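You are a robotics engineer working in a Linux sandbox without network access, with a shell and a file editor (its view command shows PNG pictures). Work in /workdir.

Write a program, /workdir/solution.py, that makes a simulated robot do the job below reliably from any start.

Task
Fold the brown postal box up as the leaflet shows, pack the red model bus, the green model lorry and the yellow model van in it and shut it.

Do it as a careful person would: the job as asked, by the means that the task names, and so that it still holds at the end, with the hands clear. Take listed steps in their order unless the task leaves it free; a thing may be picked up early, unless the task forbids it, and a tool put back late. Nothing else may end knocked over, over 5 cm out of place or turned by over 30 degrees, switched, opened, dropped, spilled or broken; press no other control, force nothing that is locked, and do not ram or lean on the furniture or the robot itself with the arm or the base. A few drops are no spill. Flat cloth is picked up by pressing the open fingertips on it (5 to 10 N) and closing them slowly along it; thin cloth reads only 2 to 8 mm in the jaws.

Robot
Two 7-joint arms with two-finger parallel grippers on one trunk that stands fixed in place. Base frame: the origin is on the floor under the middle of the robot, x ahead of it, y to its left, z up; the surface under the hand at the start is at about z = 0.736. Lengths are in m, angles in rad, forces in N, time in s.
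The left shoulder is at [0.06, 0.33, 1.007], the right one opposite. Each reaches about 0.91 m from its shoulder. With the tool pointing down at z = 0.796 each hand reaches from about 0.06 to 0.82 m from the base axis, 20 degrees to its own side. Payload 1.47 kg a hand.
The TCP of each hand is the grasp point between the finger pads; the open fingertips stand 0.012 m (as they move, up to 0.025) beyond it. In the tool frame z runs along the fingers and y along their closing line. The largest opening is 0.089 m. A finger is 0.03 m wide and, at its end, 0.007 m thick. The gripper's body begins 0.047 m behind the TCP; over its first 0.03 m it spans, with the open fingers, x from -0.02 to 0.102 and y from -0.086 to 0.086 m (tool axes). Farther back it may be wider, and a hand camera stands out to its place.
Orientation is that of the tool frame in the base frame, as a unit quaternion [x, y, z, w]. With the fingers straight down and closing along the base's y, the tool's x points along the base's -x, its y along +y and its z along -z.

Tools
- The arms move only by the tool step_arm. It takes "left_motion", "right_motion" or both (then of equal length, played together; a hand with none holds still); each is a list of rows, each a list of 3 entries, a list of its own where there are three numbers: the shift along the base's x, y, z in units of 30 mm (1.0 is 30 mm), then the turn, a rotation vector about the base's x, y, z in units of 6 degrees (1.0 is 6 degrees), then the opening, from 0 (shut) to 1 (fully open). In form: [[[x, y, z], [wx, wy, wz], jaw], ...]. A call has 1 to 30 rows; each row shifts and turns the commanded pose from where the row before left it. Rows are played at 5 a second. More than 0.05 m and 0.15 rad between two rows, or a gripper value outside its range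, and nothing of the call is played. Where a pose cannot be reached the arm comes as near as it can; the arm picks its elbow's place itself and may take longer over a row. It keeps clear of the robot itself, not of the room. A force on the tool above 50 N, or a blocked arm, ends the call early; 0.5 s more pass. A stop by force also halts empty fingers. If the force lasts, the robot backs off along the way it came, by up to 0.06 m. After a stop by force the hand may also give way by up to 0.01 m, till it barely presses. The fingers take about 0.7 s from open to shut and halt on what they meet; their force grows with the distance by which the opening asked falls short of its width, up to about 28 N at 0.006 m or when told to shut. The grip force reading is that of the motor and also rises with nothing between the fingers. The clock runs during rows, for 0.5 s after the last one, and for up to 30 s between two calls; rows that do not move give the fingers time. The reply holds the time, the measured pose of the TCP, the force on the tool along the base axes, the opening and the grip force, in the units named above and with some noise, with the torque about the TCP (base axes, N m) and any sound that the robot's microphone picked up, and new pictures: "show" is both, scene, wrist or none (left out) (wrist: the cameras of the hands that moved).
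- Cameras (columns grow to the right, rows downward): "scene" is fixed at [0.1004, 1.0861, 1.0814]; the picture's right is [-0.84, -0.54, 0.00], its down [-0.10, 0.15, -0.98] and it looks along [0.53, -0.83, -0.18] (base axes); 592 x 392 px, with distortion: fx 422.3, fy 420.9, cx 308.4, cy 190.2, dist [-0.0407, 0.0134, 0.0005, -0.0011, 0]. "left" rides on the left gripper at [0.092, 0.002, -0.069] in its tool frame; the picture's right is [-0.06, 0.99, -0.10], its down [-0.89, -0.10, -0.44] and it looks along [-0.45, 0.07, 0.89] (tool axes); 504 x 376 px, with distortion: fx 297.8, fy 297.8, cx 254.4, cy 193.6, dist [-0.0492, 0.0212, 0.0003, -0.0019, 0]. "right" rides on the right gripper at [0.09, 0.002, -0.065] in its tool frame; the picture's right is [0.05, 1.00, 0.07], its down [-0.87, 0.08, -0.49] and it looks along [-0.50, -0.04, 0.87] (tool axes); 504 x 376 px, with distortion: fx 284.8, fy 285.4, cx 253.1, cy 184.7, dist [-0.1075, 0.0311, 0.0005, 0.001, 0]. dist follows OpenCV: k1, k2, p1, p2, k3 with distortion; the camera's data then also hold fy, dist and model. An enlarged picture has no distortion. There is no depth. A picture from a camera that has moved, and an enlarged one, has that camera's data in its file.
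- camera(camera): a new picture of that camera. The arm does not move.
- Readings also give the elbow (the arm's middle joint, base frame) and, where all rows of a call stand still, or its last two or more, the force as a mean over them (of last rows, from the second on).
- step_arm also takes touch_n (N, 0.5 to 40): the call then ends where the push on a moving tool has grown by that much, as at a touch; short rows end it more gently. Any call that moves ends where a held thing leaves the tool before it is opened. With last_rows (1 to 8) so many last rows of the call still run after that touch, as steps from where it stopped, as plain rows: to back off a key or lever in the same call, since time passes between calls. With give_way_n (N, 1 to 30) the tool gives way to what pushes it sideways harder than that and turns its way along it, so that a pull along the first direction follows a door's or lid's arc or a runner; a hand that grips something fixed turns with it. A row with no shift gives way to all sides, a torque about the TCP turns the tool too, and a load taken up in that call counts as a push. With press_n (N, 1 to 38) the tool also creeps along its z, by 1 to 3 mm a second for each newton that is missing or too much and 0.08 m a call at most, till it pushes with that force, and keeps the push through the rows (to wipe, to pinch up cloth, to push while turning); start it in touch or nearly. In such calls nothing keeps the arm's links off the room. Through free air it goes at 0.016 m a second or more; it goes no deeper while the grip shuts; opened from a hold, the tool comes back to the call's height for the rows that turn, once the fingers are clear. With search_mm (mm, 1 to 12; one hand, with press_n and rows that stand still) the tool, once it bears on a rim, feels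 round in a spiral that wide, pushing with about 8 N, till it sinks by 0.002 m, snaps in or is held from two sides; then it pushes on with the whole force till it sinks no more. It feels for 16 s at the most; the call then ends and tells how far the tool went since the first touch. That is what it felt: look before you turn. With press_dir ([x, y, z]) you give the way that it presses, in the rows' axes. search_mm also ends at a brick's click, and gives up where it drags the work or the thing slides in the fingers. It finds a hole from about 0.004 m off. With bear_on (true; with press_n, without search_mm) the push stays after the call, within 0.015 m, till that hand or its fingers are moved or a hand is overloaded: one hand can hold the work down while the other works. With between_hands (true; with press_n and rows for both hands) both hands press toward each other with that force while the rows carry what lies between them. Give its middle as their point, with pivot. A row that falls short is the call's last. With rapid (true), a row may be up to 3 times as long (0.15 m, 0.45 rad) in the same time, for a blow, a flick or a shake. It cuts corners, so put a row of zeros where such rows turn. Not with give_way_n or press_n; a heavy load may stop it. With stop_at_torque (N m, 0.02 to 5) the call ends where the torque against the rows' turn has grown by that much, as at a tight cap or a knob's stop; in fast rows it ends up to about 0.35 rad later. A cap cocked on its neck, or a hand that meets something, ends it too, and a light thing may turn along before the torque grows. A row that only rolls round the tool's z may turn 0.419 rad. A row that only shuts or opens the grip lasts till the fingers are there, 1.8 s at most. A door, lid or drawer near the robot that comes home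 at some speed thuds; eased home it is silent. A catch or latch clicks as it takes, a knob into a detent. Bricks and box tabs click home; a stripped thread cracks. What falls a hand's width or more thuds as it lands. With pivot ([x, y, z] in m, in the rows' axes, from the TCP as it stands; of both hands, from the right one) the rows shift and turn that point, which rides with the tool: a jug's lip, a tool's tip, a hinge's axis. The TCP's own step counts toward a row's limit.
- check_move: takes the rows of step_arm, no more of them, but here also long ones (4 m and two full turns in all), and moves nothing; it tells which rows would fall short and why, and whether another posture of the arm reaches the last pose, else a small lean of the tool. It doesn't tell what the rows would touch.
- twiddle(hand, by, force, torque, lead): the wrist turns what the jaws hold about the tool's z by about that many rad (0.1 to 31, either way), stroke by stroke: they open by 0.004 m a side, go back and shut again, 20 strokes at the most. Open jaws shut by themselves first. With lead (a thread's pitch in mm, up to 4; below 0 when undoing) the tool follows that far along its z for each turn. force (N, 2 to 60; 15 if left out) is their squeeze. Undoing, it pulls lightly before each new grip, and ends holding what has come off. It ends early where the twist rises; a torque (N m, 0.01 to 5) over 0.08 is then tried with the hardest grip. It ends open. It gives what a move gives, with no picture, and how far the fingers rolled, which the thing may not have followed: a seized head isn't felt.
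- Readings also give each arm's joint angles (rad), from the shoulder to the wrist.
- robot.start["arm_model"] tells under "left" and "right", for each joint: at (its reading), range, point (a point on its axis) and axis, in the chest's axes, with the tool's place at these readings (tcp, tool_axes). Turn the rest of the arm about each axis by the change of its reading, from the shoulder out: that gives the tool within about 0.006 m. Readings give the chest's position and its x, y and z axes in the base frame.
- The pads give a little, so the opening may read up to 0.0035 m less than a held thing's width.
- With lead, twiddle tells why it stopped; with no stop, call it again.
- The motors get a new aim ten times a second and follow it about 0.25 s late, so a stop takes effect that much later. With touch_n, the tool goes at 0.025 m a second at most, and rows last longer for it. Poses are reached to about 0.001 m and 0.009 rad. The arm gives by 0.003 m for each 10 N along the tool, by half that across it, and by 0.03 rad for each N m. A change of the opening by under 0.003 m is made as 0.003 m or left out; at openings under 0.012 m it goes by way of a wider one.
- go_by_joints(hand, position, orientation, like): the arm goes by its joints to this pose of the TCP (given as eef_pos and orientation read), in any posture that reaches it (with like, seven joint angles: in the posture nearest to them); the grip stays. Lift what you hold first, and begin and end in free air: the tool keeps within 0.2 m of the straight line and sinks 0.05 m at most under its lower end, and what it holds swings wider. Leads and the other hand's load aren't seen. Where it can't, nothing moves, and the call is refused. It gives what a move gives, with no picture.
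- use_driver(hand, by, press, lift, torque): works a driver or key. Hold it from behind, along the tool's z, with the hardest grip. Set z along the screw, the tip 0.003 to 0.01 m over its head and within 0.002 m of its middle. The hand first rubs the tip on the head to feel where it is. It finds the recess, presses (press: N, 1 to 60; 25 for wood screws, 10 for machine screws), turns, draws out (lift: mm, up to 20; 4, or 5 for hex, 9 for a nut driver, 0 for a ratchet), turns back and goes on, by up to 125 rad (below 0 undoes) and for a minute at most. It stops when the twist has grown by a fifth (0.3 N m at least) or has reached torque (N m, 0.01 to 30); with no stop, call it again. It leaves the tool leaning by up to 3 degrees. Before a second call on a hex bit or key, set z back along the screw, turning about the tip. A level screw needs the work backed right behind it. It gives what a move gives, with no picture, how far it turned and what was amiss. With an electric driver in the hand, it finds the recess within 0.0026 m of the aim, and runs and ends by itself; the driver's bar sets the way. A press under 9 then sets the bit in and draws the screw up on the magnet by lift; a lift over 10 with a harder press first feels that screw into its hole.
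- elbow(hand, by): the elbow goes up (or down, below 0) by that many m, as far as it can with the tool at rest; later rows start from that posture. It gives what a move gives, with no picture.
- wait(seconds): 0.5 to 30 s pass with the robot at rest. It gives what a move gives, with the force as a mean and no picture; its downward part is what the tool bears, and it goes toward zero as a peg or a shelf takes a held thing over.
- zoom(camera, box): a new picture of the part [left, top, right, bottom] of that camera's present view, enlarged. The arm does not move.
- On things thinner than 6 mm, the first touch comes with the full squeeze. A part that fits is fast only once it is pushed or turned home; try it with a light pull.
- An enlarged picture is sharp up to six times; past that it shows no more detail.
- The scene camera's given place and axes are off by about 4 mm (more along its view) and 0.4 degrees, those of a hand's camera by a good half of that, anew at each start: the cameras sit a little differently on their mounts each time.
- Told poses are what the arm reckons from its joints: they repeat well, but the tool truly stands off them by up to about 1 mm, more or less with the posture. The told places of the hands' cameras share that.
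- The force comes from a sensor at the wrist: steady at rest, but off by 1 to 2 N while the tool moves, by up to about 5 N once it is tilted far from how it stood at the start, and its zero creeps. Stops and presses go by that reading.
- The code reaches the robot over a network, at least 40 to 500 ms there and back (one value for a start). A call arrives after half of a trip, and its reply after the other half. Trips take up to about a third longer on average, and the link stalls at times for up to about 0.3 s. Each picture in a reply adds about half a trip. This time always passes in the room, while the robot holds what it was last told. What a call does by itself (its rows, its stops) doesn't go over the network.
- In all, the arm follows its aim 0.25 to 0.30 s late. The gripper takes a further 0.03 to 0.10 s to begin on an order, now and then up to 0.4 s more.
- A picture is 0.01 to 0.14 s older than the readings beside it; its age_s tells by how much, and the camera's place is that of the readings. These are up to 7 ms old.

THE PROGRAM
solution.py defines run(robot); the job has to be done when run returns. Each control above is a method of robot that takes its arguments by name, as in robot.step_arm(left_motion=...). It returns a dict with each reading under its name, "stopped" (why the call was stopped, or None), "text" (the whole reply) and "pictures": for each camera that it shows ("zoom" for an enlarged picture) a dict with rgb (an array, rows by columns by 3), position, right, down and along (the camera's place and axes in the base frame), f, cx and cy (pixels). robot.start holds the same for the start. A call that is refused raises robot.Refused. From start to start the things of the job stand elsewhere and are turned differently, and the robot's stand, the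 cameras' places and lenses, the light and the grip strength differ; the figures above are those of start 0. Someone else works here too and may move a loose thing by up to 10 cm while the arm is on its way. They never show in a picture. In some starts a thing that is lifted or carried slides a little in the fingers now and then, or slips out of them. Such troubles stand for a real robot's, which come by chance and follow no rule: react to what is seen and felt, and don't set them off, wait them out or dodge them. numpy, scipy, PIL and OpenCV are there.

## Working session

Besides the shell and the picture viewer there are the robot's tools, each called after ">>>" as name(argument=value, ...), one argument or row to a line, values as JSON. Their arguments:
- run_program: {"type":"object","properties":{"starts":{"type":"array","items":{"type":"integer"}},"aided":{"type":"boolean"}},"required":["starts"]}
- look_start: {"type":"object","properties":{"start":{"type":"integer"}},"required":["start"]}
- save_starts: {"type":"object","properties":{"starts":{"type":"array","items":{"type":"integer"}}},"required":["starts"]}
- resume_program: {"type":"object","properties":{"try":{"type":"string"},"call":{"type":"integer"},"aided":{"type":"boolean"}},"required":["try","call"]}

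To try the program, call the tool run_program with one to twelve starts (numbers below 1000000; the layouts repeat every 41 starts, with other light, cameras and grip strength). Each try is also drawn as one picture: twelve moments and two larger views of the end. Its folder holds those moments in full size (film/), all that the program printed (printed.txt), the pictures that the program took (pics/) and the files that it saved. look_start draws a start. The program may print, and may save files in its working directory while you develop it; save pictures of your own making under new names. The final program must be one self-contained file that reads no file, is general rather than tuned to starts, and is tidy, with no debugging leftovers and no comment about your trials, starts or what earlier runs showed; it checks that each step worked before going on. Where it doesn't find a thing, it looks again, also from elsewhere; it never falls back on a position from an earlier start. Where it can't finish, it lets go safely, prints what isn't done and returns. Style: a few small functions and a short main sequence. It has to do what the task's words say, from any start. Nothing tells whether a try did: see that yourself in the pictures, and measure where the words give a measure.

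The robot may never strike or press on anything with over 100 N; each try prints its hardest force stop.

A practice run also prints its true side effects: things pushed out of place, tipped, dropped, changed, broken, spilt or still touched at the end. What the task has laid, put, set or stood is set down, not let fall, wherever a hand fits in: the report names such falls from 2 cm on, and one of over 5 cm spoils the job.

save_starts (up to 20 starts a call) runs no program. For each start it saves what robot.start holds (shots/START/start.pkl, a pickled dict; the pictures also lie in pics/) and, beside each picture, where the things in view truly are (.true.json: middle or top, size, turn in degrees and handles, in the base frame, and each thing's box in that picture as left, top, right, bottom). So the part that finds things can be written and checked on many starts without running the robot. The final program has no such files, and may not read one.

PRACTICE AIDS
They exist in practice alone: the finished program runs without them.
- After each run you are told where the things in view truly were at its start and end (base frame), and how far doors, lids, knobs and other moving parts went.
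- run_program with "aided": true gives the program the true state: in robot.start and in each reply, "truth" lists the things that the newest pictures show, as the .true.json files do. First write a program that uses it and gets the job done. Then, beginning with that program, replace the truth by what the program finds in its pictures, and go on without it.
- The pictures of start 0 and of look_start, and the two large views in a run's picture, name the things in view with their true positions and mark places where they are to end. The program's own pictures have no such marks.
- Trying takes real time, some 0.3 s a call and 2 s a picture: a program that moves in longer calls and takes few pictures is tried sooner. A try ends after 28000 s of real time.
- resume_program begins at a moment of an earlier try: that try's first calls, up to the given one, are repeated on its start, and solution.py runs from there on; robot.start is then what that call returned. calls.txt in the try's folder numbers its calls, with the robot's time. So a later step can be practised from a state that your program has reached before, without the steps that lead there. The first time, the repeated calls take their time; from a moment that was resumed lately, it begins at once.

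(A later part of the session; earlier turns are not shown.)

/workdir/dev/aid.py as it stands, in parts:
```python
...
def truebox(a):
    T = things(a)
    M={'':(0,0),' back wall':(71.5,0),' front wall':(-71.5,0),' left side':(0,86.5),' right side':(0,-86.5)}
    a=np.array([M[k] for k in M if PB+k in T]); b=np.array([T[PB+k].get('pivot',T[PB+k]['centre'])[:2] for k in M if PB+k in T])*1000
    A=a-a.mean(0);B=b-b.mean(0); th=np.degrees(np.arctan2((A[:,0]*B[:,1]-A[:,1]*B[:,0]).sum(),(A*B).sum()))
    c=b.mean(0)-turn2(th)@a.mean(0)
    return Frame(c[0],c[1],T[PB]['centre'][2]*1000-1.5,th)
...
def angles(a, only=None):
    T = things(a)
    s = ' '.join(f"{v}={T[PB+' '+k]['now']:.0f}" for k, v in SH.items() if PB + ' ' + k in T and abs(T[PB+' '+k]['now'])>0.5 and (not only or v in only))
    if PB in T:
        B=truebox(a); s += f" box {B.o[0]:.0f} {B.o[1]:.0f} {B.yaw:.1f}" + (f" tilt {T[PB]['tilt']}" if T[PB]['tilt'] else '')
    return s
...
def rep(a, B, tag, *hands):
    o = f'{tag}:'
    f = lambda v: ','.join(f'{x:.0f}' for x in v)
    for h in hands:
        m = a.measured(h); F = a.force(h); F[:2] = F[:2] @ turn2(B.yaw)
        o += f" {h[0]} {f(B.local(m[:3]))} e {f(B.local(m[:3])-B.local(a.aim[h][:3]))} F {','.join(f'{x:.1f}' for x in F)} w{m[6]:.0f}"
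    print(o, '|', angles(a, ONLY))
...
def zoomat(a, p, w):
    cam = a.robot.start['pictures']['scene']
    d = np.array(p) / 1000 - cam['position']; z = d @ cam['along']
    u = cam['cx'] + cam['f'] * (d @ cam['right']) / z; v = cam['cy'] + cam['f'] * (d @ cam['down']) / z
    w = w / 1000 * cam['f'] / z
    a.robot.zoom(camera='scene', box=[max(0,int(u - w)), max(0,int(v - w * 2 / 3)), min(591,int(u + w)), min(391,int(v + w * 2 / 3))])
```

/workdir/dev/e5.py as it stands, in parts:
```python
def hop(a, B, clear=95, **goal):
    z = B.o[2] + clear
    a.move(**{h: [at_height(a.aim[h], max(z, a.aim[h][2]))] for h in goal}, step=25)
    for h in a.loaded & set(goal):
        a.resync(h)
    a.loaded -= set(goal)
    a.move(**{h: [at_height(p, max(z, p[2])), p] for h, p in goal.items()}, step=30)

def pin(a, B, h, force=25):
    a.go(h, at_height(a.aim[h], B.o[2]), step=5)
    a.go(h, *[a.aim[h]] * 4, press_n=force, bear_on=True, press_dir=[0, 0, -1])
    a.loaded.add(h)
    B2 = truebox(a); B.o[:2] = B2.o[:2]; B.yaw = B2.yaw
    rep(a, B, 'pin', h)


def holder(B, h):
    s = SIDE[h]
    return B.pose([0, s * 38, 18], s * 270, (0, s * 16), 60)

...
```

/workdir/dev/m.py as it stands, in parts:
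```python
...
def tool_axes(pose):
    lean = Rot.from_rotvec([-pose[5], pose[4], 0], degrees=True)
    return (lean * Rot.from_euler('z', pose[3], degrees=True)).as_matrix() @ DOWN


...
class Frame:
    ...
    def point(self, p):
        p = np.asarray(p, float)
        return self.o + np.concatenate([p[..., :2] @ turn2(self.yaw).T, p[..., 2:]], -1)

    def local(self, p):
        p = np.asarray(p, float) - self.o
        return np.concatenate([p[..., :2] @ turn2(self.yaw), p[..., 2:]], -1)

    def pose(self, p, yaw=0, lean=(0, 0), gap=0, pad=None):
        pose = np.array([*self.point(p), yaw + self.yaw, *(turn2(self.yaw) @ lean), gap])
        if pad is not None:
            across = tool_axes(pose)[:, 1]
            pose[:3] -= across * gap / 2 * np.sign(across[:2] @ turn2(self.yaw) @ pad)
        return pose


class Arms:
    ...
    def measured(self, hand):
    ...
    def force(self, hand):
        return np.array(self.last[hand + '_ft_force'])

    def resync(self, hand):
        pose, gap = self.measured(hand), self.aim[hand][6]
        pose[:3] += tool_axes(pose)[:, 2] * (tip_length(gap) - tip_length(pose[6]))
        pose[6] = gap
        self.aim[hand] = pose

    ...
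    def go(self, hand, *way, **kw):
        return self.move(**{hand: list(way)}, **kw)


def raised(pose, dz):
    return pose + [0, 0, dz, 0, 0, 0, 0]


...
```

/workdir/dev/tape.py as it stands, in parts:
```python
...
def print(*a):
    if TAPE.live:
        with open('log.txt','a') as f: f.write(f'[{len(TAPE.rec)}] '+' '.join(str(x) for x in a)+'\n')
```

```bash
cd /workdir && ./lg 3 3 1
```

```text
runs/013_start4
[75] pin: r 25,2,7 e 1,2,7 F -6.8,-6.7,25.2 w42 | LS=79 LFE=78 RFE=78 box 475 116 2.7
[76] edge: l -153,-0,3 e -5,-0,1 F -7.5,0.2,1.9 w46 | LS=79 LFE=78 RFE=78 box 477 117 2.9
[77] arc 5: l -152,1,11 e -3,1,-0 F -6.4,0.1,0.0 w46 | LS=79 LFE=78 RFE=78 FW=2 WT=2 IW=2 box 478 118 2.9
[78] arc 10: l -150,1,20 e -3,1,1 F -5.6,-0.0,0.2 w45 | LS=79 LFE=78 RFE=78 FW=5 WT=4 IW=4 box 479 118 2.9
[79] arc 15: l -148,1,28 e -3,1,0 F -5.1,0.8,-0.2 w45 | LS=79 LFE=78 RFE=78 FW=8 WT=6 IW=6 box 479 118 2.7
[80] arc 20: l -145,0,36 e -3,0,-0 F -5.6,2.6,0.2 w45 | LS=79 LFE=78 RFE=78 FW=10 WT=8 IW=8 box 479 118 2.7
[81] arc 30: l -138,0,51 e -2,0,-0 F -4.7,1.9,0.6 w45 | LS=79 LFE=78 RFE=78 FW=16 WT=12 IW=11 box 479 118 3.1
[82] arc 40: l -125,-1,66 e 0,-1,1 F -0.3,0.7,-0.4 w44 | LS=79 LFE=78 RFE=78 FW=3 WT=-1 IW=-1 box 479 118 3.1
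[83] arc 50: l -113,-1,79 e -0,-1,1 F -0.2,0.3,-0.2 w44 | LS=79 LFE=78 RFE=78 FW=3 WT=-1 IW=-1 box 479 118 3.1
[85] arc 60: l -92,-1,76 e 0,-1,1 F -0.2,0.3,0.1 w44 | LS=79 LFE=78 RFE=78 FW=3 WT=-1 IW=-1 box 479 118 3.1
[86] arc 75: l -71,-1,85 e 1,-1,1 F -0.3,0.4,-0.1 w44 | LS=79 LFE=78 RFE=78 FW=3 WT=-1 IW=-1 box 479 118 3.1
[87] arc 90: l -50,-2,87 e 0,-2,0 F 0.2,-0.0,-0.3 w44 | LS=79 LFE=78 RFE=78 FW=3 WT=-1 IW=-1 box 479 118 3.1
[88] over -60: l -50,-1,88 e 0,-1,0 F -0.1,0.0,-0.4 w20 | LS=79 LFE=78 RFE=78 FW=3 WT=-1 IW=-1 box 479 118 2.9
[89] over -50: l -40,-1,81 e 0,-1,0 F 0.0,0.4,-0.1 w20 | LS=79 LFE=78 RFE=78 FW=3 WT=-1 IW=-1 box 479 118 2.9
[90] over -40: l -31,-1,72 e -0,-1,1 F 0.2,0.1,-0.3 w20 | LS=79 LFE=78 RFE=78 FW=3 WT=-1 IW=-1 box 479 118 2.9
[91] over -35: l -25,-0,62 e 0,-0,1 F -0.1,0.0,-0.1 w20 | LS=79 LFE=78 RFE=78 FW=3 WT=-1 IW=-1 box 479 118 2.9
[93] free: l -59,-1,122 e -1,-1,0 F 0.2,0.1,-0.1 w44 | LS=79 LFE=78 RFE=78 FW=3 WT=-1 IW=-1 box 479 118 2.9
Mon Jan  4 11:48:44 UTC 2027
```

View /workdir/tmp/a.png

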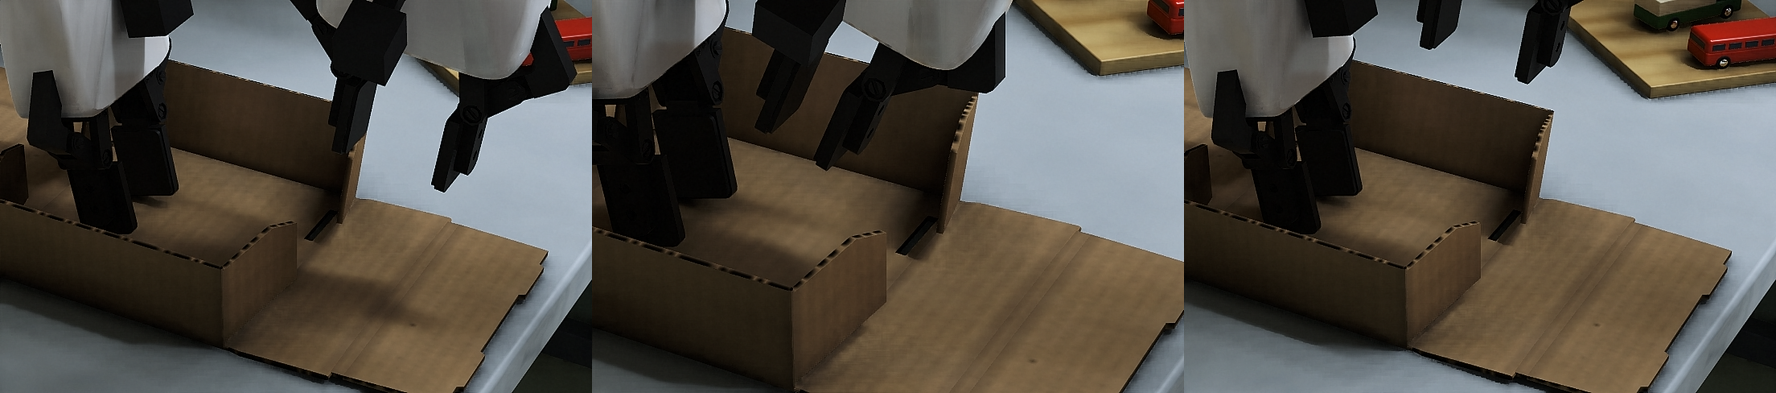

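```bash
cd /workdir && cat > dev/e6.py <<'E'

run5 = run
def run(robot):
    global ONLY
    a, B = run5(robot)
    ONLY = ('LS','LFE','RFE','FW','WT','IW')
    h = 'left'
    pad = lambda x, z, lean=6, gap=44: B.pose([x, 0, z], 270, (-lean, 0), gap, (-1, 0))
    hop(a, B, left=pad(-186, 15), right=B.pose([25, 0, 18], -180, (18, 0), 40))
    pin(a, B, 'right')
    arc = lambda t, r: pad(-122.5 - r * np.cos(np.radians(t)), .2 + r * np.sin(np.radians(t)))
    a.go(h, pad(-179.5, 6), pad(-179.5, 0.3), pad(-179.5, 0.3), arc(0, 42), step=4); rep(a, B, 'edge', h)
    for t in (15, 30, 50, 70):
        a.go(h, arc(t - 8, 42), arc(t, 42), step=4); rep(a, B, f'arc {t}', h)
    a.go(h, arc(70, 62), step=10); rep(a, B, f'free', h)
    B = truebox(a)
    a.go(h, pad(-180, 55), pad(-178, 14), step=15)
    a.go(h, pad(-150, 14), pad(-125, 22, 0, 25), step=8); rep(a, B, f'90', h)
    a.go(h, pad(-124, 22, 0, 0), pad(-124, 22, 0, 0), step=8); rep(a, B, f'grip', h)
    car = lambda t: pad(-71.5 - 51.5 * np.cos(np.radians(t)), 22 + 51 * np.sin(np.radians(t)), 0, 0)
    for t in (20, 40, 60, 80, 90):
        a.go(h, car(t - 10), car(t), step=5); rep(a, B, f'carry {t}', h)
    zoomat(a, B.point([-60,0,40]), 150)
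    a.go(h, pad(-73, 73, 0, 30), pad(-73, 88, 6, 30), step=8); rep(a, B, f'open', h)
    for x, z in ((-60, 87), (-48, 80), (-40, 70), (-34, 58), (-34, 48)):
        a.go(h, pad(x, z, 18, 24), step=6); rep(a, B, f'over {x} {z}', h)
    zoomat(a, B.point([-60,0,40]), 120)
    a.go(h, pad(-50, 80, 18, 24), pad(-80, 120, 6, 44), step=10); rep(a, B, 'free', h)
    zoomat(a, B.point([-60,0,40]), 150)
    return a, B
E
./mk "m aid e5 e6" 011 71
```

```text
011_start4
```

>>> resume_program(
  try="011_start4",
  call=71,
  aided=true,
)

```text
start 4: the program ran to its end; ended at 257 s after 28 calls; force stops 0; side effects: flat box is still touched; picture: runs/014_start4/film.png
truly, at the start (base frame, m): brown postal box middle [0.47, 0.114, 0.745], turned -87.0 degrees; red model bus middle [0.377, -0.203, 0.763], turned 48.0 degrees; brown postal box inside top [0.471, 0.114, 0.747], turned -87.0 degrees; green model lorry middle [0.431, -0.237, 0.764], turned -119.0 degrees; yellow model van middle [0.509, -0.253, 0.763], turned -168.0 degrees; model board middle [0.449, -0.241, 0.748], turned 50.0 degrees; brown postal box front wall middle [0.373, 0.109, 0.745], turned to -0.0 degrees (shut 90.0, open 0.0); brown postal box wall top middle [0.344, 0.108, 0.745], turned to -0.0 degrees (shut 90.0, open 0.0); brown postal box inner wall middle [0.315, 0.107, 0.745], turned to -0.0 degrees (shut 90.0, open 0.0); brown postal box right front ear middle [0.377, -0.002, 0.745], turned to -0.0 degrees (shut 90.0, open 0.0); brown postal box right side middle [0.475, 0.002, 0.745], turned to -0.0 degrees (shut 90.0, open 0.0); brown postal box left front ear middle [0.367, 0.221, 0.745], turned to -0.0 degrees (shut 90.0, open 0.0); brown postal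 box left side middle [0.465, 0.226, 0.745], turned to -0.0 degrees (shut 90.0, open 0.0); brown postal box right back ear middle [0.571, 0.006, 0.745], turned to 0.0 degrees (shut 90.0, open 0.0); brown postal box back wall middle [0.567, 0.118, 0.745], turned to -0.0 degrees (shut 90.0, open 0.0); brown postal box left back ear middle [0.561, 0.23, 0.745], turned to 0.0 degrees (shut 90.0, open 0.0)
truly, at the end (base frame, m): brown postal box middle [0.478, 0.118, 0.745], turned -87.0 degrees; red model bus middle [0.377, -0.203, 0.763], turned 48.0 degrees; brown postal box inside top [0.479, 0.119, 0.747], turned -87.0 degrees; green model lorry middle [0.431, -0.237, 0.764], turned -119.0 degrees; yellow model van middle [0.509, -0.253, 0.763], turned -168.0 degrees; brown postal box back wall middle [0.575, 0.123, 0.745], turned to 0.0 degrees (shut 90.0, open 0.0); brown postal box left back ear middle [0.546, 0.185, 0.776], turned to 84.0 degrees (shut 90.0, open 0.0); brown postal box right back ear middle [0.552, 0.058, 0.776], turned to 85.1 degrees (shut 90.0, open 0.0); brown postal box left side middle [0.473, 0.21, 0.771], turned to 79.1 degrees (shut 90.0, open 0.0); brown postal box right side middle [0.483, 0.027, 0.77], turned to 77.6 degrees (shut 90.0, open 0.0); brown postal box left front ear middle [0.4, 0.178, 0.776], turned to 77.7 degrees (shut 90.0, open 0.0); brown postal box right front ear middle [0.407, 0.051, 0.776], turned to 77.7 degrees (shut 90.0, open 0.0); brown postal box front wall middle [0.381, 0.113, 0.745], turned to 0.0 degrees (shut 90.0, open 0.0); brown postal box wall top middle [0.352, 0.112, 0.745], turned to -0.0 degrees (shut 90.0, open 0.0); brown postal box lid middle [0.667, 0.128, 0.745], turned to -0.0 degrees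 (shut 90.0, open 0.0); brown postal box inner wall middle [0.323, 0.11, 0.745], turned to 0.0 degrees (shut 90.0, open 0.0)
truly, parts that move: brown postal box front wall turns from 90 (shut) to 0 (open) degrees: -0 at the start, -0 to -0 on the way, 0 at the end; brown postal box wall top turns from 90 (shut) to 0 (open) degrees: -0 at the start, -0 to -0 on the way, -0 at the end; brown postal box inner wall turns from 90 (shut) to 0 (open) degrees: -0 at the start, -0 to -0 on the way, 0 at the end; brown postal box right front ear turns from 90 (shut) to 0 (open) degrees: -0 at the start, -0 to 77.8 on the way, 77.7 at the end; brown postal box right side turns from 90 (shut) to 0 (open) degrees: -0 at the start, -0 to 77.6 on the way, 77.6 at the end; brown postal box left front ear turns from 90 (shut) to 0 (open) degrees: -0 at the start, -0 to 77.8 on the way, 77.7 at the end; brown postal box left side turns from 90 (shut) to 0 (open) degrees: -0 at the start, -0 to 79.1 on the way, 79.1 at the end; brown postal box right back ear turns from 90 (shut) to 0 (open) degrees: 0 at the start, 0 to 85.1 on the way, 85.1 at the end
```

```bash
cd /workdir && ./lg 3 3 1
```

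```text
runs/014_start4
[75] pin: r 25,2,7 e 1,3,7 F -6.9,-6.6,25.5 w42 | LS=79 LFE=78 RFE=78 box 475 116 2.7
[76] edge: l -144,-1,6 e -1,-1,4 F -3.8,-0.7,5.0 w45 | LS=79 LFE=78 RFE=78 box 476 117 2.7
[77] arc 15: l -141,-1,15 e -0,-1,2 F 0.2,0.3,-0.1 w44 | LS=79 LFE=78 RFE=78 box 476 117 2.7
[78] arc 30: l -137,-1,25 e 0,-1,2 F -0.2,0.3,-0.5 w44 | LS=79 LFE=78 RFE=78 box 476 117 2.6
[79] arc 50: l -127,-1,36 e 1,-1,2 F 0.1,0.4,-0.3 w44 | LS=79 LFE=78 RFE=78 box 476 117 2.7
[80] arc 70: l -115,-1,43 e -0,-1,1 F 0.1,-0.0,-0.3 w44 | LS=79 LFE=78 RFE=78 box 476 117 2.9
[81] free: l -122,-1,63 e -0,-1,2 F 0.1,-0.2,-0.4 w44 | LS=79 LFE=78 RFE=78 box 476 117 2.9
[83] 90: l -112,-1,23 e 0,-1,1 F -0.1,0.2,-0.4 w25 | LS=79 LFE=78 RFE=78 box 477 118 2.7
[84] grip: l -124,-1,23 e 0,-1,1 F 0.3,0.3,-0.4 w0 | LS=79 LFE=78 RFE=78 box 477 118 2.7
[85] carry 20: l -120,-1,41 e -0,-1,1 F -0.1,0.1,-0.5 w0 | LS=79 LFE=78 RFE=78 box 477 118 2.7
[86] carry 40: l -111,-1,56 e 0,-1,1 F -0.1,0.0,-0.5 w0 | LS=79 LFE=78 RFE=78 box 477 118 2.7
[87] carry 60: l -96,-0,67 e 1,-0,1 F -0.0,-0.1,-0.3 w0 | LS=79 LFE=78 RFE=78 box 477 118 2.7
[88] carry 80: l -80,0,73 e 0,0,0 F -0.3,0.0,-0.1 w0 | LS=79 LFE=78 RFE=78 box 477 118 2.7
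[89] carry 90: l -71,-0,73 e 1,-0,0 F -0.3,-0.3,-0.5 w0 | LS=79 LFE=78 RFE=78 box 477 118 2.7
[91] open: l -58,-1,90 e -0,-1,1 F 0.2,0.2,-0.3 w30 | LS=79 LFE=78 RFE=78 box 477 118 2.9
[92] over -60 87: l -48,-0,91 e 0,-0,0 F 0.3,-0.1,0.3 w24 | LS=79 LFE=78 RFE=78 box 477 118 3.1
[93] over -48 80: l -37,-0,84 e 0,-0,1 F -0.0,-0.3,0.0 w24 | LS=79 LFE=78 RFE=78 box 477 118 2.9
[94] over -40 70: l -28,-1,75 e 1,-1,1 F -0.2,0.0,-0.1 w24 | LS=79 LFE=78 RFE=78 box 477 118 2.9
[95] over -34 58: l -23,-2,66 e -0,-2,5 F -4.5,-0.3,4.7 w24 | LS=79 LFE=78 RFE=78 box 477 118 2.9
[96] over -34 48: l -23,-3,58 e -0,-3,7 F -7.6,-0.1,8.5 w24 | LS=79 LFE=78 RFE=78 box 478 118 2.9
[98] free: l -58,-1,124 e 0,-1,2 F -0.2,0.2,-0.2 w44 | LS=79 LFE=78 RFE=78 box 478 118 2.9
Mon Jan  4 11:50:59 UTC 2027
```

View /workdir/tmp/a.png

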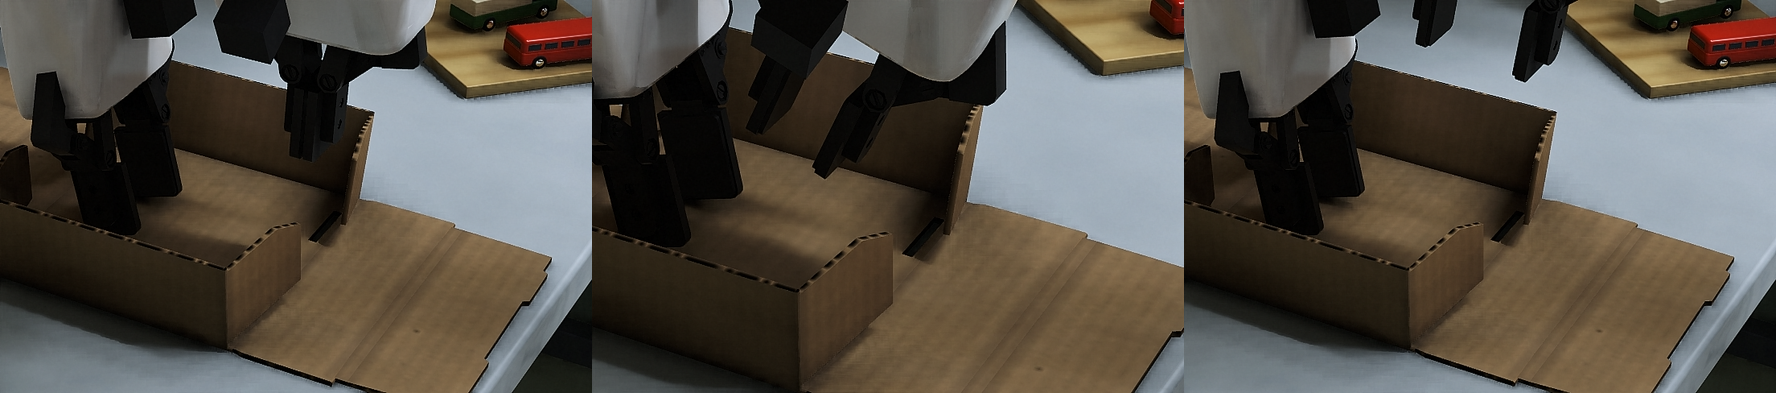

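```bash
cd /workdir
cat > dev/e7.py <<'E'

def run(robot):
    a = Arms(robot); B = truebox(a); h='left'
    pad = lambda y, z, lean=6, gap=44: B.pose([0, y, z], 0, (0, lean), gap, (0, 1))
    def edge():
        m=a.measured(h); return np.round(B.local(m[:3]+tool_axes(m)[:,1]*m[6]/2),2).tolist(), a.force(h).tolist()
    hop(a, B, left=pad(180, 15), right=holder(B, 'right')); pin(a,B,'right')
    for lean in (2,6,12,20,30,40,50):
        a.go(h, pad(180, 12, lean), step=10); e0=edge()
        a.go(h, pad(180, -3, lean), step=1.5, touch_n=2); e1=edge()
        a.go(h, raised(a.aim[h],-1.5),raised(a.aim[h],-1.5)); print(lean, e0, e1, edge())
        a.go(h, raised(a.aim[h],10))
    a.go(h, pad(200, 12), pad(200,-3), pad(200,-3), step=6); print('press', edge())
    for y in (195,185,175,185,200):
        a.go(h, pad(y,-3), step=4); print(y, edge())
    for lean,z in ((6,-1.5),(12,0),(18,.5),(24,1),(4,-1.5)):
        g=44 if lean>4 else 70
        a.go(h, raised(a.aim[h],10), pad(146,10,lean,g), step=12); a.resync(h)
        a.go(h, pad(146,z,lean,g), pad(146,z,lean,g), pad(126,z,lean,g), step=4); print('edge',lean,edge())
        a.go(h, pad(126,z+9,lean,g), step=3); print('lift',edge(),angles(a))
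        a.go(h, pad(126,z+2,lean,g), pad(146,z+3,lean,g), step=6)
E
./mk "m aid e5 e7"
```

```text
(no output)
```

>>> run_program(
  starts=[4],
  aided=true,
)

```text
start 4: the program ran to its end; ended at 104 s after 59 calls; force stops 0; side effects: flat box is still touched; picture: runs/015_start4/film.png
truly, at the start (base frame, m): brown postal box middle [0.47, 0.114, 0.745], turned -87.0 degrees; red model bus middle [0.377, -0.203, 0.763], turned 48.0 degrees; brown postal box inside top [0.471, 0.114, 0.747], turned -87.0 degrees; green model lorry middle [0.431, -0.237, 0.764], turned -119.0 degrees; yellow model van middle [0.509, -0.253, 0.763], turned -168.0 degrees; model board middle [0.449, -0.241, 0.748], turned 50.0 degrees; brown postal box front wall middle [0.373, 0.109, 0.745], turned to -0.0 degrees (shut 90.0, open 0.0); brown postal box wall top middle [0.344, 0.108, 0.745], turned to -0.0 degrees (shut 90.0, open 0.0); brown postal box inner wall middle [0.315, 0.107, 0.745], turned to -0.0 degrees (shut 90.0, open 0.0); brown postal box right front ear middle [0.377, -0.002, 0.745], turned to -0.0 degrees (shut 90.0, open 0.0); brown postal box right side middle [0.475, 0.002, 0.745], turned to -0.0 degrees (shut 90.0, open 0.0); brown postal box left front ear middle [0.367, 0.221, 0.745], turned to -0.0 degrees (shut 90.0, open 0.0); brown postal box left side middle [0.465, 0.226, 0.745], turned to -0.0 degrees (shut 90.0, open 0.0); brown postal box right back ear middle [0.571, 0.006, 0.745], turned to 0.0 degrees (shut 90.0, open 0.0); brown postal box back wall middle [0.567, 0.118, 0.745], turned to -0.0 degrees (shut 90.0, open 0.0); brown postal box left back ear middle [0.561, 0.23, 0.745], turned to 0.0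 degrees (shut 90.0, open 0.0)
truly, at the end (base frame, m): brown postal box middle [0.473, 0.114, 0.745], turned -88.0 degrees; red model bus middle [0.377, -0.203, 0.763], turned 48.0 degrees; brown postal box inside top [0.475, 0.114, 0.747], turned -88.0 degrees; green model lorry middle [0.431, -0.237, 0.764], turned -119.0 degrees; yellow model van middle [0.509, -0.253, 0.763], turned -168.0 degrees; brown postal box left side middle [0.468, 0.226, 0.745], turned to 0.1 degrees (shut 90.0, open 0.0); brown postal box right side middle [0.478, 0.002, 0.745], turned to 0.0 degrees (shut 90.0, open 0.0); brown postal box left front ear middle [0.371, 0.222, 0.745], turned to 0.1 degrees (shut 90.0, open 0.0); brown postal box left back ear middle [0.565, 0.23, 0.745], turned to 0.1 degrees (shut 90.0, open 0.0); brown postal box front wall middle [0.376, 0.11, 0.745], turned to 0.0 degrees (shut 90.0, open 0.0); brown postal box back wall middle [0.571, 0.119, 0.745], turned to 0.0 degrees (shut 90.0, open 0.0); brown postal box right front ear middle [0.381, -0.002, 0.745], turned to 0.0 degrees (shut 90.0, open 0.0); brown postal box right back ear middle [0.575, 0.007, 0.745], turned to 0.0 degrees (shut 90.0, open 0.0); brown postal box wall top middle [0.347, 0.109, 0.745], turned to -0.0 degrees (shut 90.0, open 0.0); brown postal box inner wall middle [0.319, 0.108, 0.745], turned to -0.0 degrees (shut 90.0, open 0.0); brown postal box lid middle [0.662, 0.123, 0.745], turned to -0.0 degrees (shut 90.0, open 0.0)
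truly, parts that move: brown postal box front wall turns from 90 (shut) to 0 (open) degrees: -0 at the start, -0 to -0 on the way, 0 at the end; brown postal box wall top turns from 90 (shut) to 0 (open) degrees: -0 at the start, -0 to -0 on the way, -0 at the end; brown postal box inner wall turns from 90 (shut) to 0 (open) degrees: -0 at the start, -0 to -0 on the way, -0 at the end; brown postal box right front ear turns from 90 (shut) to 0 (open) degrees: -0 at the start, -0 to -0 on the way, 0 at the end; brown postal box right side turns from 90 (shut) to 0 (open) degrees: -0 at the start, -0 to -0 on the way, 0 at the end; brown postal box left front ear turns from 90 (shut) to 0 (open) degrees: -0 at the start, -0 to 0.1 on the way, 0.1 at the end; brown postal box left side turns from 90 (shut) to 0 (open) degrees: -0 at the start, -0 to 7 on the way, 0.1 at the end; brown postal box right back ear turns from 90 (shut) to 0 (open) degrees: 0 at the start, 0 to 0 on the way, 0 at the end
```

```bash
cd /workdir && ./lg 3 3 1
```

```text
runs/015_start4
[5] pin: r -0,-37,7 e 0,1,7 F -5.5,-6.9,24.6 w62 |  box 470 114 2.5
[8] 2 ([-1.55, 181.38, 11.96], [0.1, -0.1, -0.5]) ([-1.36, 181.12, 1.81], [0.2, 0.5, -0.2]) ([-1.08, 180.91, 1.51], [-0.9, 0.6, 3.4])
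[12] 6 ([-0.08, 180.5, 12.04], [0.3, 0.4, -0.4]) ([-0.92, 180.63, 1.44], [0.2, -0.2, -0.5]) ([-0.58, 181.52, 1.25], [-1.9, 0.5, 4.1])
[16] 12 ([0.33, 180.26, 11.73], [0.5, 0.4, -0.3]) ([0.65, 180.7, 2.36], [-0.2, 0.3, -0.3]) ([0.84, 180.65, 2.09], [-0.9, 0.5, 3.3])
[20] 20 ([-0.2, 180.6, 11.19], [0.3, 0.0, 0.4]) ([0.14, 180.49, 2.69], [0.4, -0.1, -0.2]) ([0.25, 180.74, 2.42], [0.3, 0.7, 3.2])
[24] 30 ([-0.09, 180.44, 12.06], [0.4, 0.0, -0.5]) ([-0.7, 180.13, 3.78], [1.0, 0.3, -0.2]) ([-0.4, 180.98, 3.09], [-0.4, 0.9, 2.7])
[28] 40 ([0.62, 180.8, 11.6], [0.4, 0.4, -0.1]) ([0.19, 180.78, 4.6], [0.6, 0.5, -0.1]) ([0.65, 181.54, 3.61], [0.2, 1.1, 2.8])
[32] 50 ([1.25, 180.85, 11.47], [0.5, 0.6, 0.6]) ([0.53, 180.57, 6.36], [0.8, -0.1, 1.1]) ([0.51, 180.9, 5.95], [0.3, 0.7, 3.8])
[34] press ([0.16, 201.39, 1.32], [-3.9, 3.5, 12.4])
[35] 195 ([0.94, 199.0, 1.27], [-2.7, 6.7, 11.9])
[36] 185 ([2.4, 189.18, 1.32], [-1.5, 7.0, 11.3])
[37] 175 ([2.31, 177.97, 1.37], [-0.6, 4.7, 9.5])
[38] 185 ([1.88, 184.09, -0.92], [1.5, -0.8, 4.1])
[39] 200 ([-0.44, 199.31, -2.72], [-0.6, -0.8, 2.2])
[41] edge 6 ([2.08, 137.77, 1.32], [-1.3, 16.4, 8.0])
[42] lift ([2.06, 137.07, 6.46], [1.4, 15.4, -0.7]) LS=6 box 472 115 2.6
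[45] edge 12 ([-0.06, 136.92, 1.94], [-3.3, 14.8, 8.2])
[46] lift ([0.92, 136.01, 7.82], [0.5, 12.9, -0.7]) LS=7 box 472 115 2.5
[49] edge 18 ([0.48, 136.8, 2.19], [-4.4, 15.9, 8.0])
[50] lift ([1.18, 135.89, 7.91], [0.5, 13.4, -0.5]) LS=6 box 473 114 2.5
[53] edge 24 ([-0.19, 136.06, 2.87], [-4.7, 16.0, 11.1])
[54] lift ([-0.07, 135.84, 7.42], [-0.2, 14.0, 0.2]) LS=5 box 473 114 2.5
[57] edge 4 ([0.76, 136.82, 1.17], [-1.6, 16.1, 5.8])
[58] lift ([0.85, 136.11, 6.7], [0.9, 15.3, -0.3]) LS=6 box 473 114 2.4
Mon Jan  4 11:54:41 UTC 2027
```

```bash
cd /workdir
sed -i 's/a.go(h, pad(-179.5, 6), pad(-179.5, 0.3), pad(-179.5, 0.3), arc(0, 42), step=4)/a.resync(h); a.go(h, pad(-179.5, 6), pad(-179.5, -1), pad(-179.5, -1), arc(0, 42), step=4)/; s/, .2 + r \* np.sin/, -1 + r * np.sin/' dev/e6.py; ./mk "m aid e5 e6" 011 71
```

```text
011_start4
```

>>> resume_program(
  try="011_start4",
  call=71,
  aided=true,
)

```text
start 4: the program ran to its end; ended at 256 s after 28 calls; force stops 1, the hardest at 50 N; side effects: flat box is still touched; picture: runs/016_start4/film.png
truly, at the start (base frame, m): brown postal box middle [0.47, 0.114, 0.745], turned -87.0 degrees; red model bus middle [0.377, -0.203, 0.763], turned 48.0 degrees; brown postal box inside top [0.471, 0.114, 0.747], turned -87.0 degrees; green model lorry middle [0.431, -0.237, 0.764], turned -119.0 degrees; yellow model van middle [0.509, -0.253, 0.763], turned -168.0 degrees; model board middle [0.449, -0.241, 0.748], turned 50.0 degrees; brown postal box front wall middle [0.373, 0.109, 0.745], turned to -0.0 degrees (shut 90.0, open 0.0); brown postal box wall top middle [0.344, 0.108, 0.745], turned to -0.0 degrees (shut 90.0, open 0.0); brown postal box inner wall middle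 [0.315, 0.107, 0.745], turned to -0.0 degrees (shut 90.0, open 0.0); brown postal box right front ear middle [0.377, -0.002, 0.745], turned to -0.0 degrees (shut 90.0, open 0.0); brown postal box right side middle [0.475, 0.002, 0.745], turned to -0.0 degrees (shut 90.0, open 0.0); brown postal box left front ear middle [0.367, 0.221, 0.745], turned to -0.0 degrees (shut 90.0, open 0.0); brown postal box left side middle [0.465, 0.226, 0.745], turned to -0.0 degrees (shut 90.0, open 0.0); brown postal box right back ear middle [0.571, 0.006, 0.745], turned to 0.0 degrees (shut 90.0, open 0.0); brown postal box back wall middle [0.567, 0.118, 0.745], turned to -0.0 degrees (shut 90.0, open 0.0); brown postal box left back ear middle [0.561, 0.23, 0.745], turned to 0.0 degrees (shut 90.0, open 0.0)
truly, at the end (base frame, m): brown postal box middle [0.53, 0.121, 0.745], turned -88.0 degrees; red model bus middle [0.377, -0.203, 0.763], turned 48.0 degrees; brown postal box inside top [0.531, 0.121, 0.747], turned -88.0 degrees; green model lorry middle [0.431, -0.237, 0.764], turned -119.0 degrees; yellow model van middle [0.509, -0.253, 0.763], turned -168.0 degrees; brown postal box front wall middle [0.433, 0.117, 0.75], turned to 11.0 degrees (shut 90.0, open 0.0); brown postal box right front ear middle [0.458, 0.053, 0.776], turned to 77.2 degrees (shut 90.0, open 0.0); brown postal box left front ear middle [0.452, 0.181, 0.776], turned to 77.2 degrees (shut 90.0, open 0.0); brown postal box right side middle [0.534, 0.029, 0.77], turned to 77.4 degrees (shut 90.0, open 0.0); brown postal box left side middle [0.526, 0.212, 0.77], turned to 78.9 degrees (shut 90.0, open 0.0); brown postal box right back ear middle [0.603, 0.059, 0.776], turned to 84.3 degrees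 (shut 90.0, open 0.0); brown postal box left back ear middle [0.599, 0.187, 0.776], turned to 83.2 degrees (shut 90.0, open 0.0); brown postal box back wall middle [0.627, 0.125, 0.745], turned to 0.0 degrees (shut 90.0, open 0.0); brown postal box wall top middle [0.405, 0.115, 0.756], turned to -0.1 degrees (shut 90.0, open 0.0); brown postal box inner wall middle [0.381, 0.114, 0.771], turned to 25.4 degrees (shut 90.0, open 0.0); brown postal box lid middle [0.719, 0.129, 0.745], turned to -0.0 degrees (shut 90.0, open 0.0)
truly, parts that move: brown postal box front wall turns from 90 (shut) to 0 (open) degrees: -0 at the start, -0.1 to 30.2 on the way, 11 at the end; brown postal box wall top turns from 90 (shut) to 0 (open) degrees: -0 at the start, -0.1 to 14.8 on the way, -0.1 at the end; brown postal box inner wall turns from 90 (shut) to 0 (open) degrees: -0 at the start, -0 to 55.1 on the way, 25.4 at the end; brown postal box right front ear turns from 90 (shut) to 0 (open) degrees: -0 at the start, -0 to 77.8 on the way, 77.2 at the end; brown postal box right side turns from 90 (shut) to 0 (open) degrees: -0 at the start, -0 to 77.6 on the way, 77.4 at the end; brown postal box left front ear turns from 90 (shut) to 0 (open) degrees: -0 at the start, -0 to 77.8 on the way, 77.2 at the end; brown postal box left side turns from 90 (shut) to 0 (open) degrees: -0 at the start, -0 to 79.1 on the way, 78.9 at the end; brown postal box right back ear turns from 90 (shut) to 0 (open) degrees: 0 at the start, 0 to 85.1 on the way, 84.3 at the end
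```

```bash
cd /workdir && ./lg 3 3 1
```

```text
runs/016_start4
[75] pin: r 25,2,7 e 1,3,7 F -6.9,-6.6,25.5 w42 | LS=79 LFE=78 RFE=78 box 475 116 2.7
[76] edge: l -150,-0,3 e -8,-0,2 F -16.4,-0.1,13.8 w48 | LS=79 LFE=78 RFE=78 box 479 117 2.9
[77] arc 15: l -147,2,9 e -6,2,-3 F -11.7,-0.0,0.0 w46 | LS=79 LFE=78 RFE=78 FW=1 WT=2 IW=2 box 482 118 2.7
[78] arc 30: l -144,2,19 e -7,2,-3 F -13.9,0.5,1.9 w47 | LS=79 LFE=78 RFE=78 WT=9 IW=9 box 483 119 2.7
[79] arc 50: l -136,2,33 e -8,2,-0 F -16.8,1.8,7.6 w48 | LS=79 LFE=78 RFE=78 WT=15 IW=21 box 484 119 2.5
[80] arc 70: l -121,1,45 e -6,1,4 F -15.0,6.9,18.2 w48 | LS=79 LFE=78 RFE=78 WT=4 IW=55 box 484 119 2.7
[81] free: l -122,0,59 e -0,0,-0 F 0.1,0.2,-0.7 w44 | LS=79 LFE=78 RFE=78 IW=24 box 484 119 2.7
[83]    ! stopped in row 7 (right hand): the force on the tool passed its limit at 50 N (the readings are from after the stop); the commanded pose is now the measured one
[83] 90: l -133,-1,16 e -0,-0,0 F 0.6,0.1,-0.1 w25 | LS=79 LFE=77 RFE=77 WT=1 IW=25 box 515 120 2.7
[84] grip: l -125,-1,25 e -1,-1,3 F -6.9,1.1,9.2 w11 | LS=79 LFE=77 RFE=77 WT=1 IW=39 box 522 118 2.4
[85] carry 20: l -119,0,39 e 1,0,-0 F 1.3,-1.0,0.5 w7 | LS=79 LFE=77 RFE=77 FW=4 WT=7 IW=44 box 519 119 2.4
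[86] carry 40: l -111,1,55 e 0,1,-0 F 0.7,-0.8,-1.5 w5 | LS=79 LFE=77 RFE=77 FW=13 WT=9 IW=46 box 519 119 2.4
[87] carry 60: l -97,1,66 e 0,1,-1 F 0.2,-0.4,-1.9 w4 | LS=79 LFE=77 RFE=77 FW=20 WT=11 IW=51 box 519 119 2.2
[88] carry 80: l -81,1,72 e -1,1,0 F -3.0,-0.5,0.4 w3 | LS=79 LFE=77 RFE=77 FW=28 WT=12 IW=51 box 524 120 2.4
[89] carry 90: l -72,0,74 e -1,0,1 F -5.1,-0.8,1.9 w3 | LS=79 LFE=77 RFE=77 FW=30 WT=12 IW=52 box 530 120 2.7
[91] open: l -57,1,90 e 1,1,0 F 0.1,0.2,-0.1 w30 | LS=79 LFE=77 RFE=77 FW=11 IW=25 box 530 121 2.4
[92] over -60 87: l -49,1,90 e -0,1,-0 F 0.2,0.1,0.4 w24 | LS=79 LFE=77 RFE=77 FW=11 IW=25 box 530 121 2.5
[93] over -48 80: l -36,1,84 e 0,1,0 F -0.1,-0.1,0.1 w24 | LS=79 LFE=77 RFE=77 FW=11 IW=25 box 530 121 2.5
[94] over -40 70: l -28,1,73 e 1,1,-0 F -0.0,-0.2,0.2 w24 | LS=79 LFE=77 RFE=77 FW=11 IW=25 box 530 121 2.5
[95] over -34 58: l -22,-1,66 e 0,-1,4 F -4.9,-0.3,4.9 w24 | LS=79 LFE=77 RFE=77 FW=11 IW=25 box 530 121 2.5
[96] over -34 48: l -23,-1,57 e -0,-1,6 F -7.4,0.2,7.9 w25 | LS=79 LFE=77 RFE=77 FW=11 IW=25 box 530 121 2.5
[98] free: l -59,1,123 e -0,1,0 F 0.2,-0.0,-0.6 w44 | LS=79 LFE=77 RFE=77 FW=11 IW=25 box 530 121 2.4
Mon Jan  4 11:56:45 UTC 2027
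```

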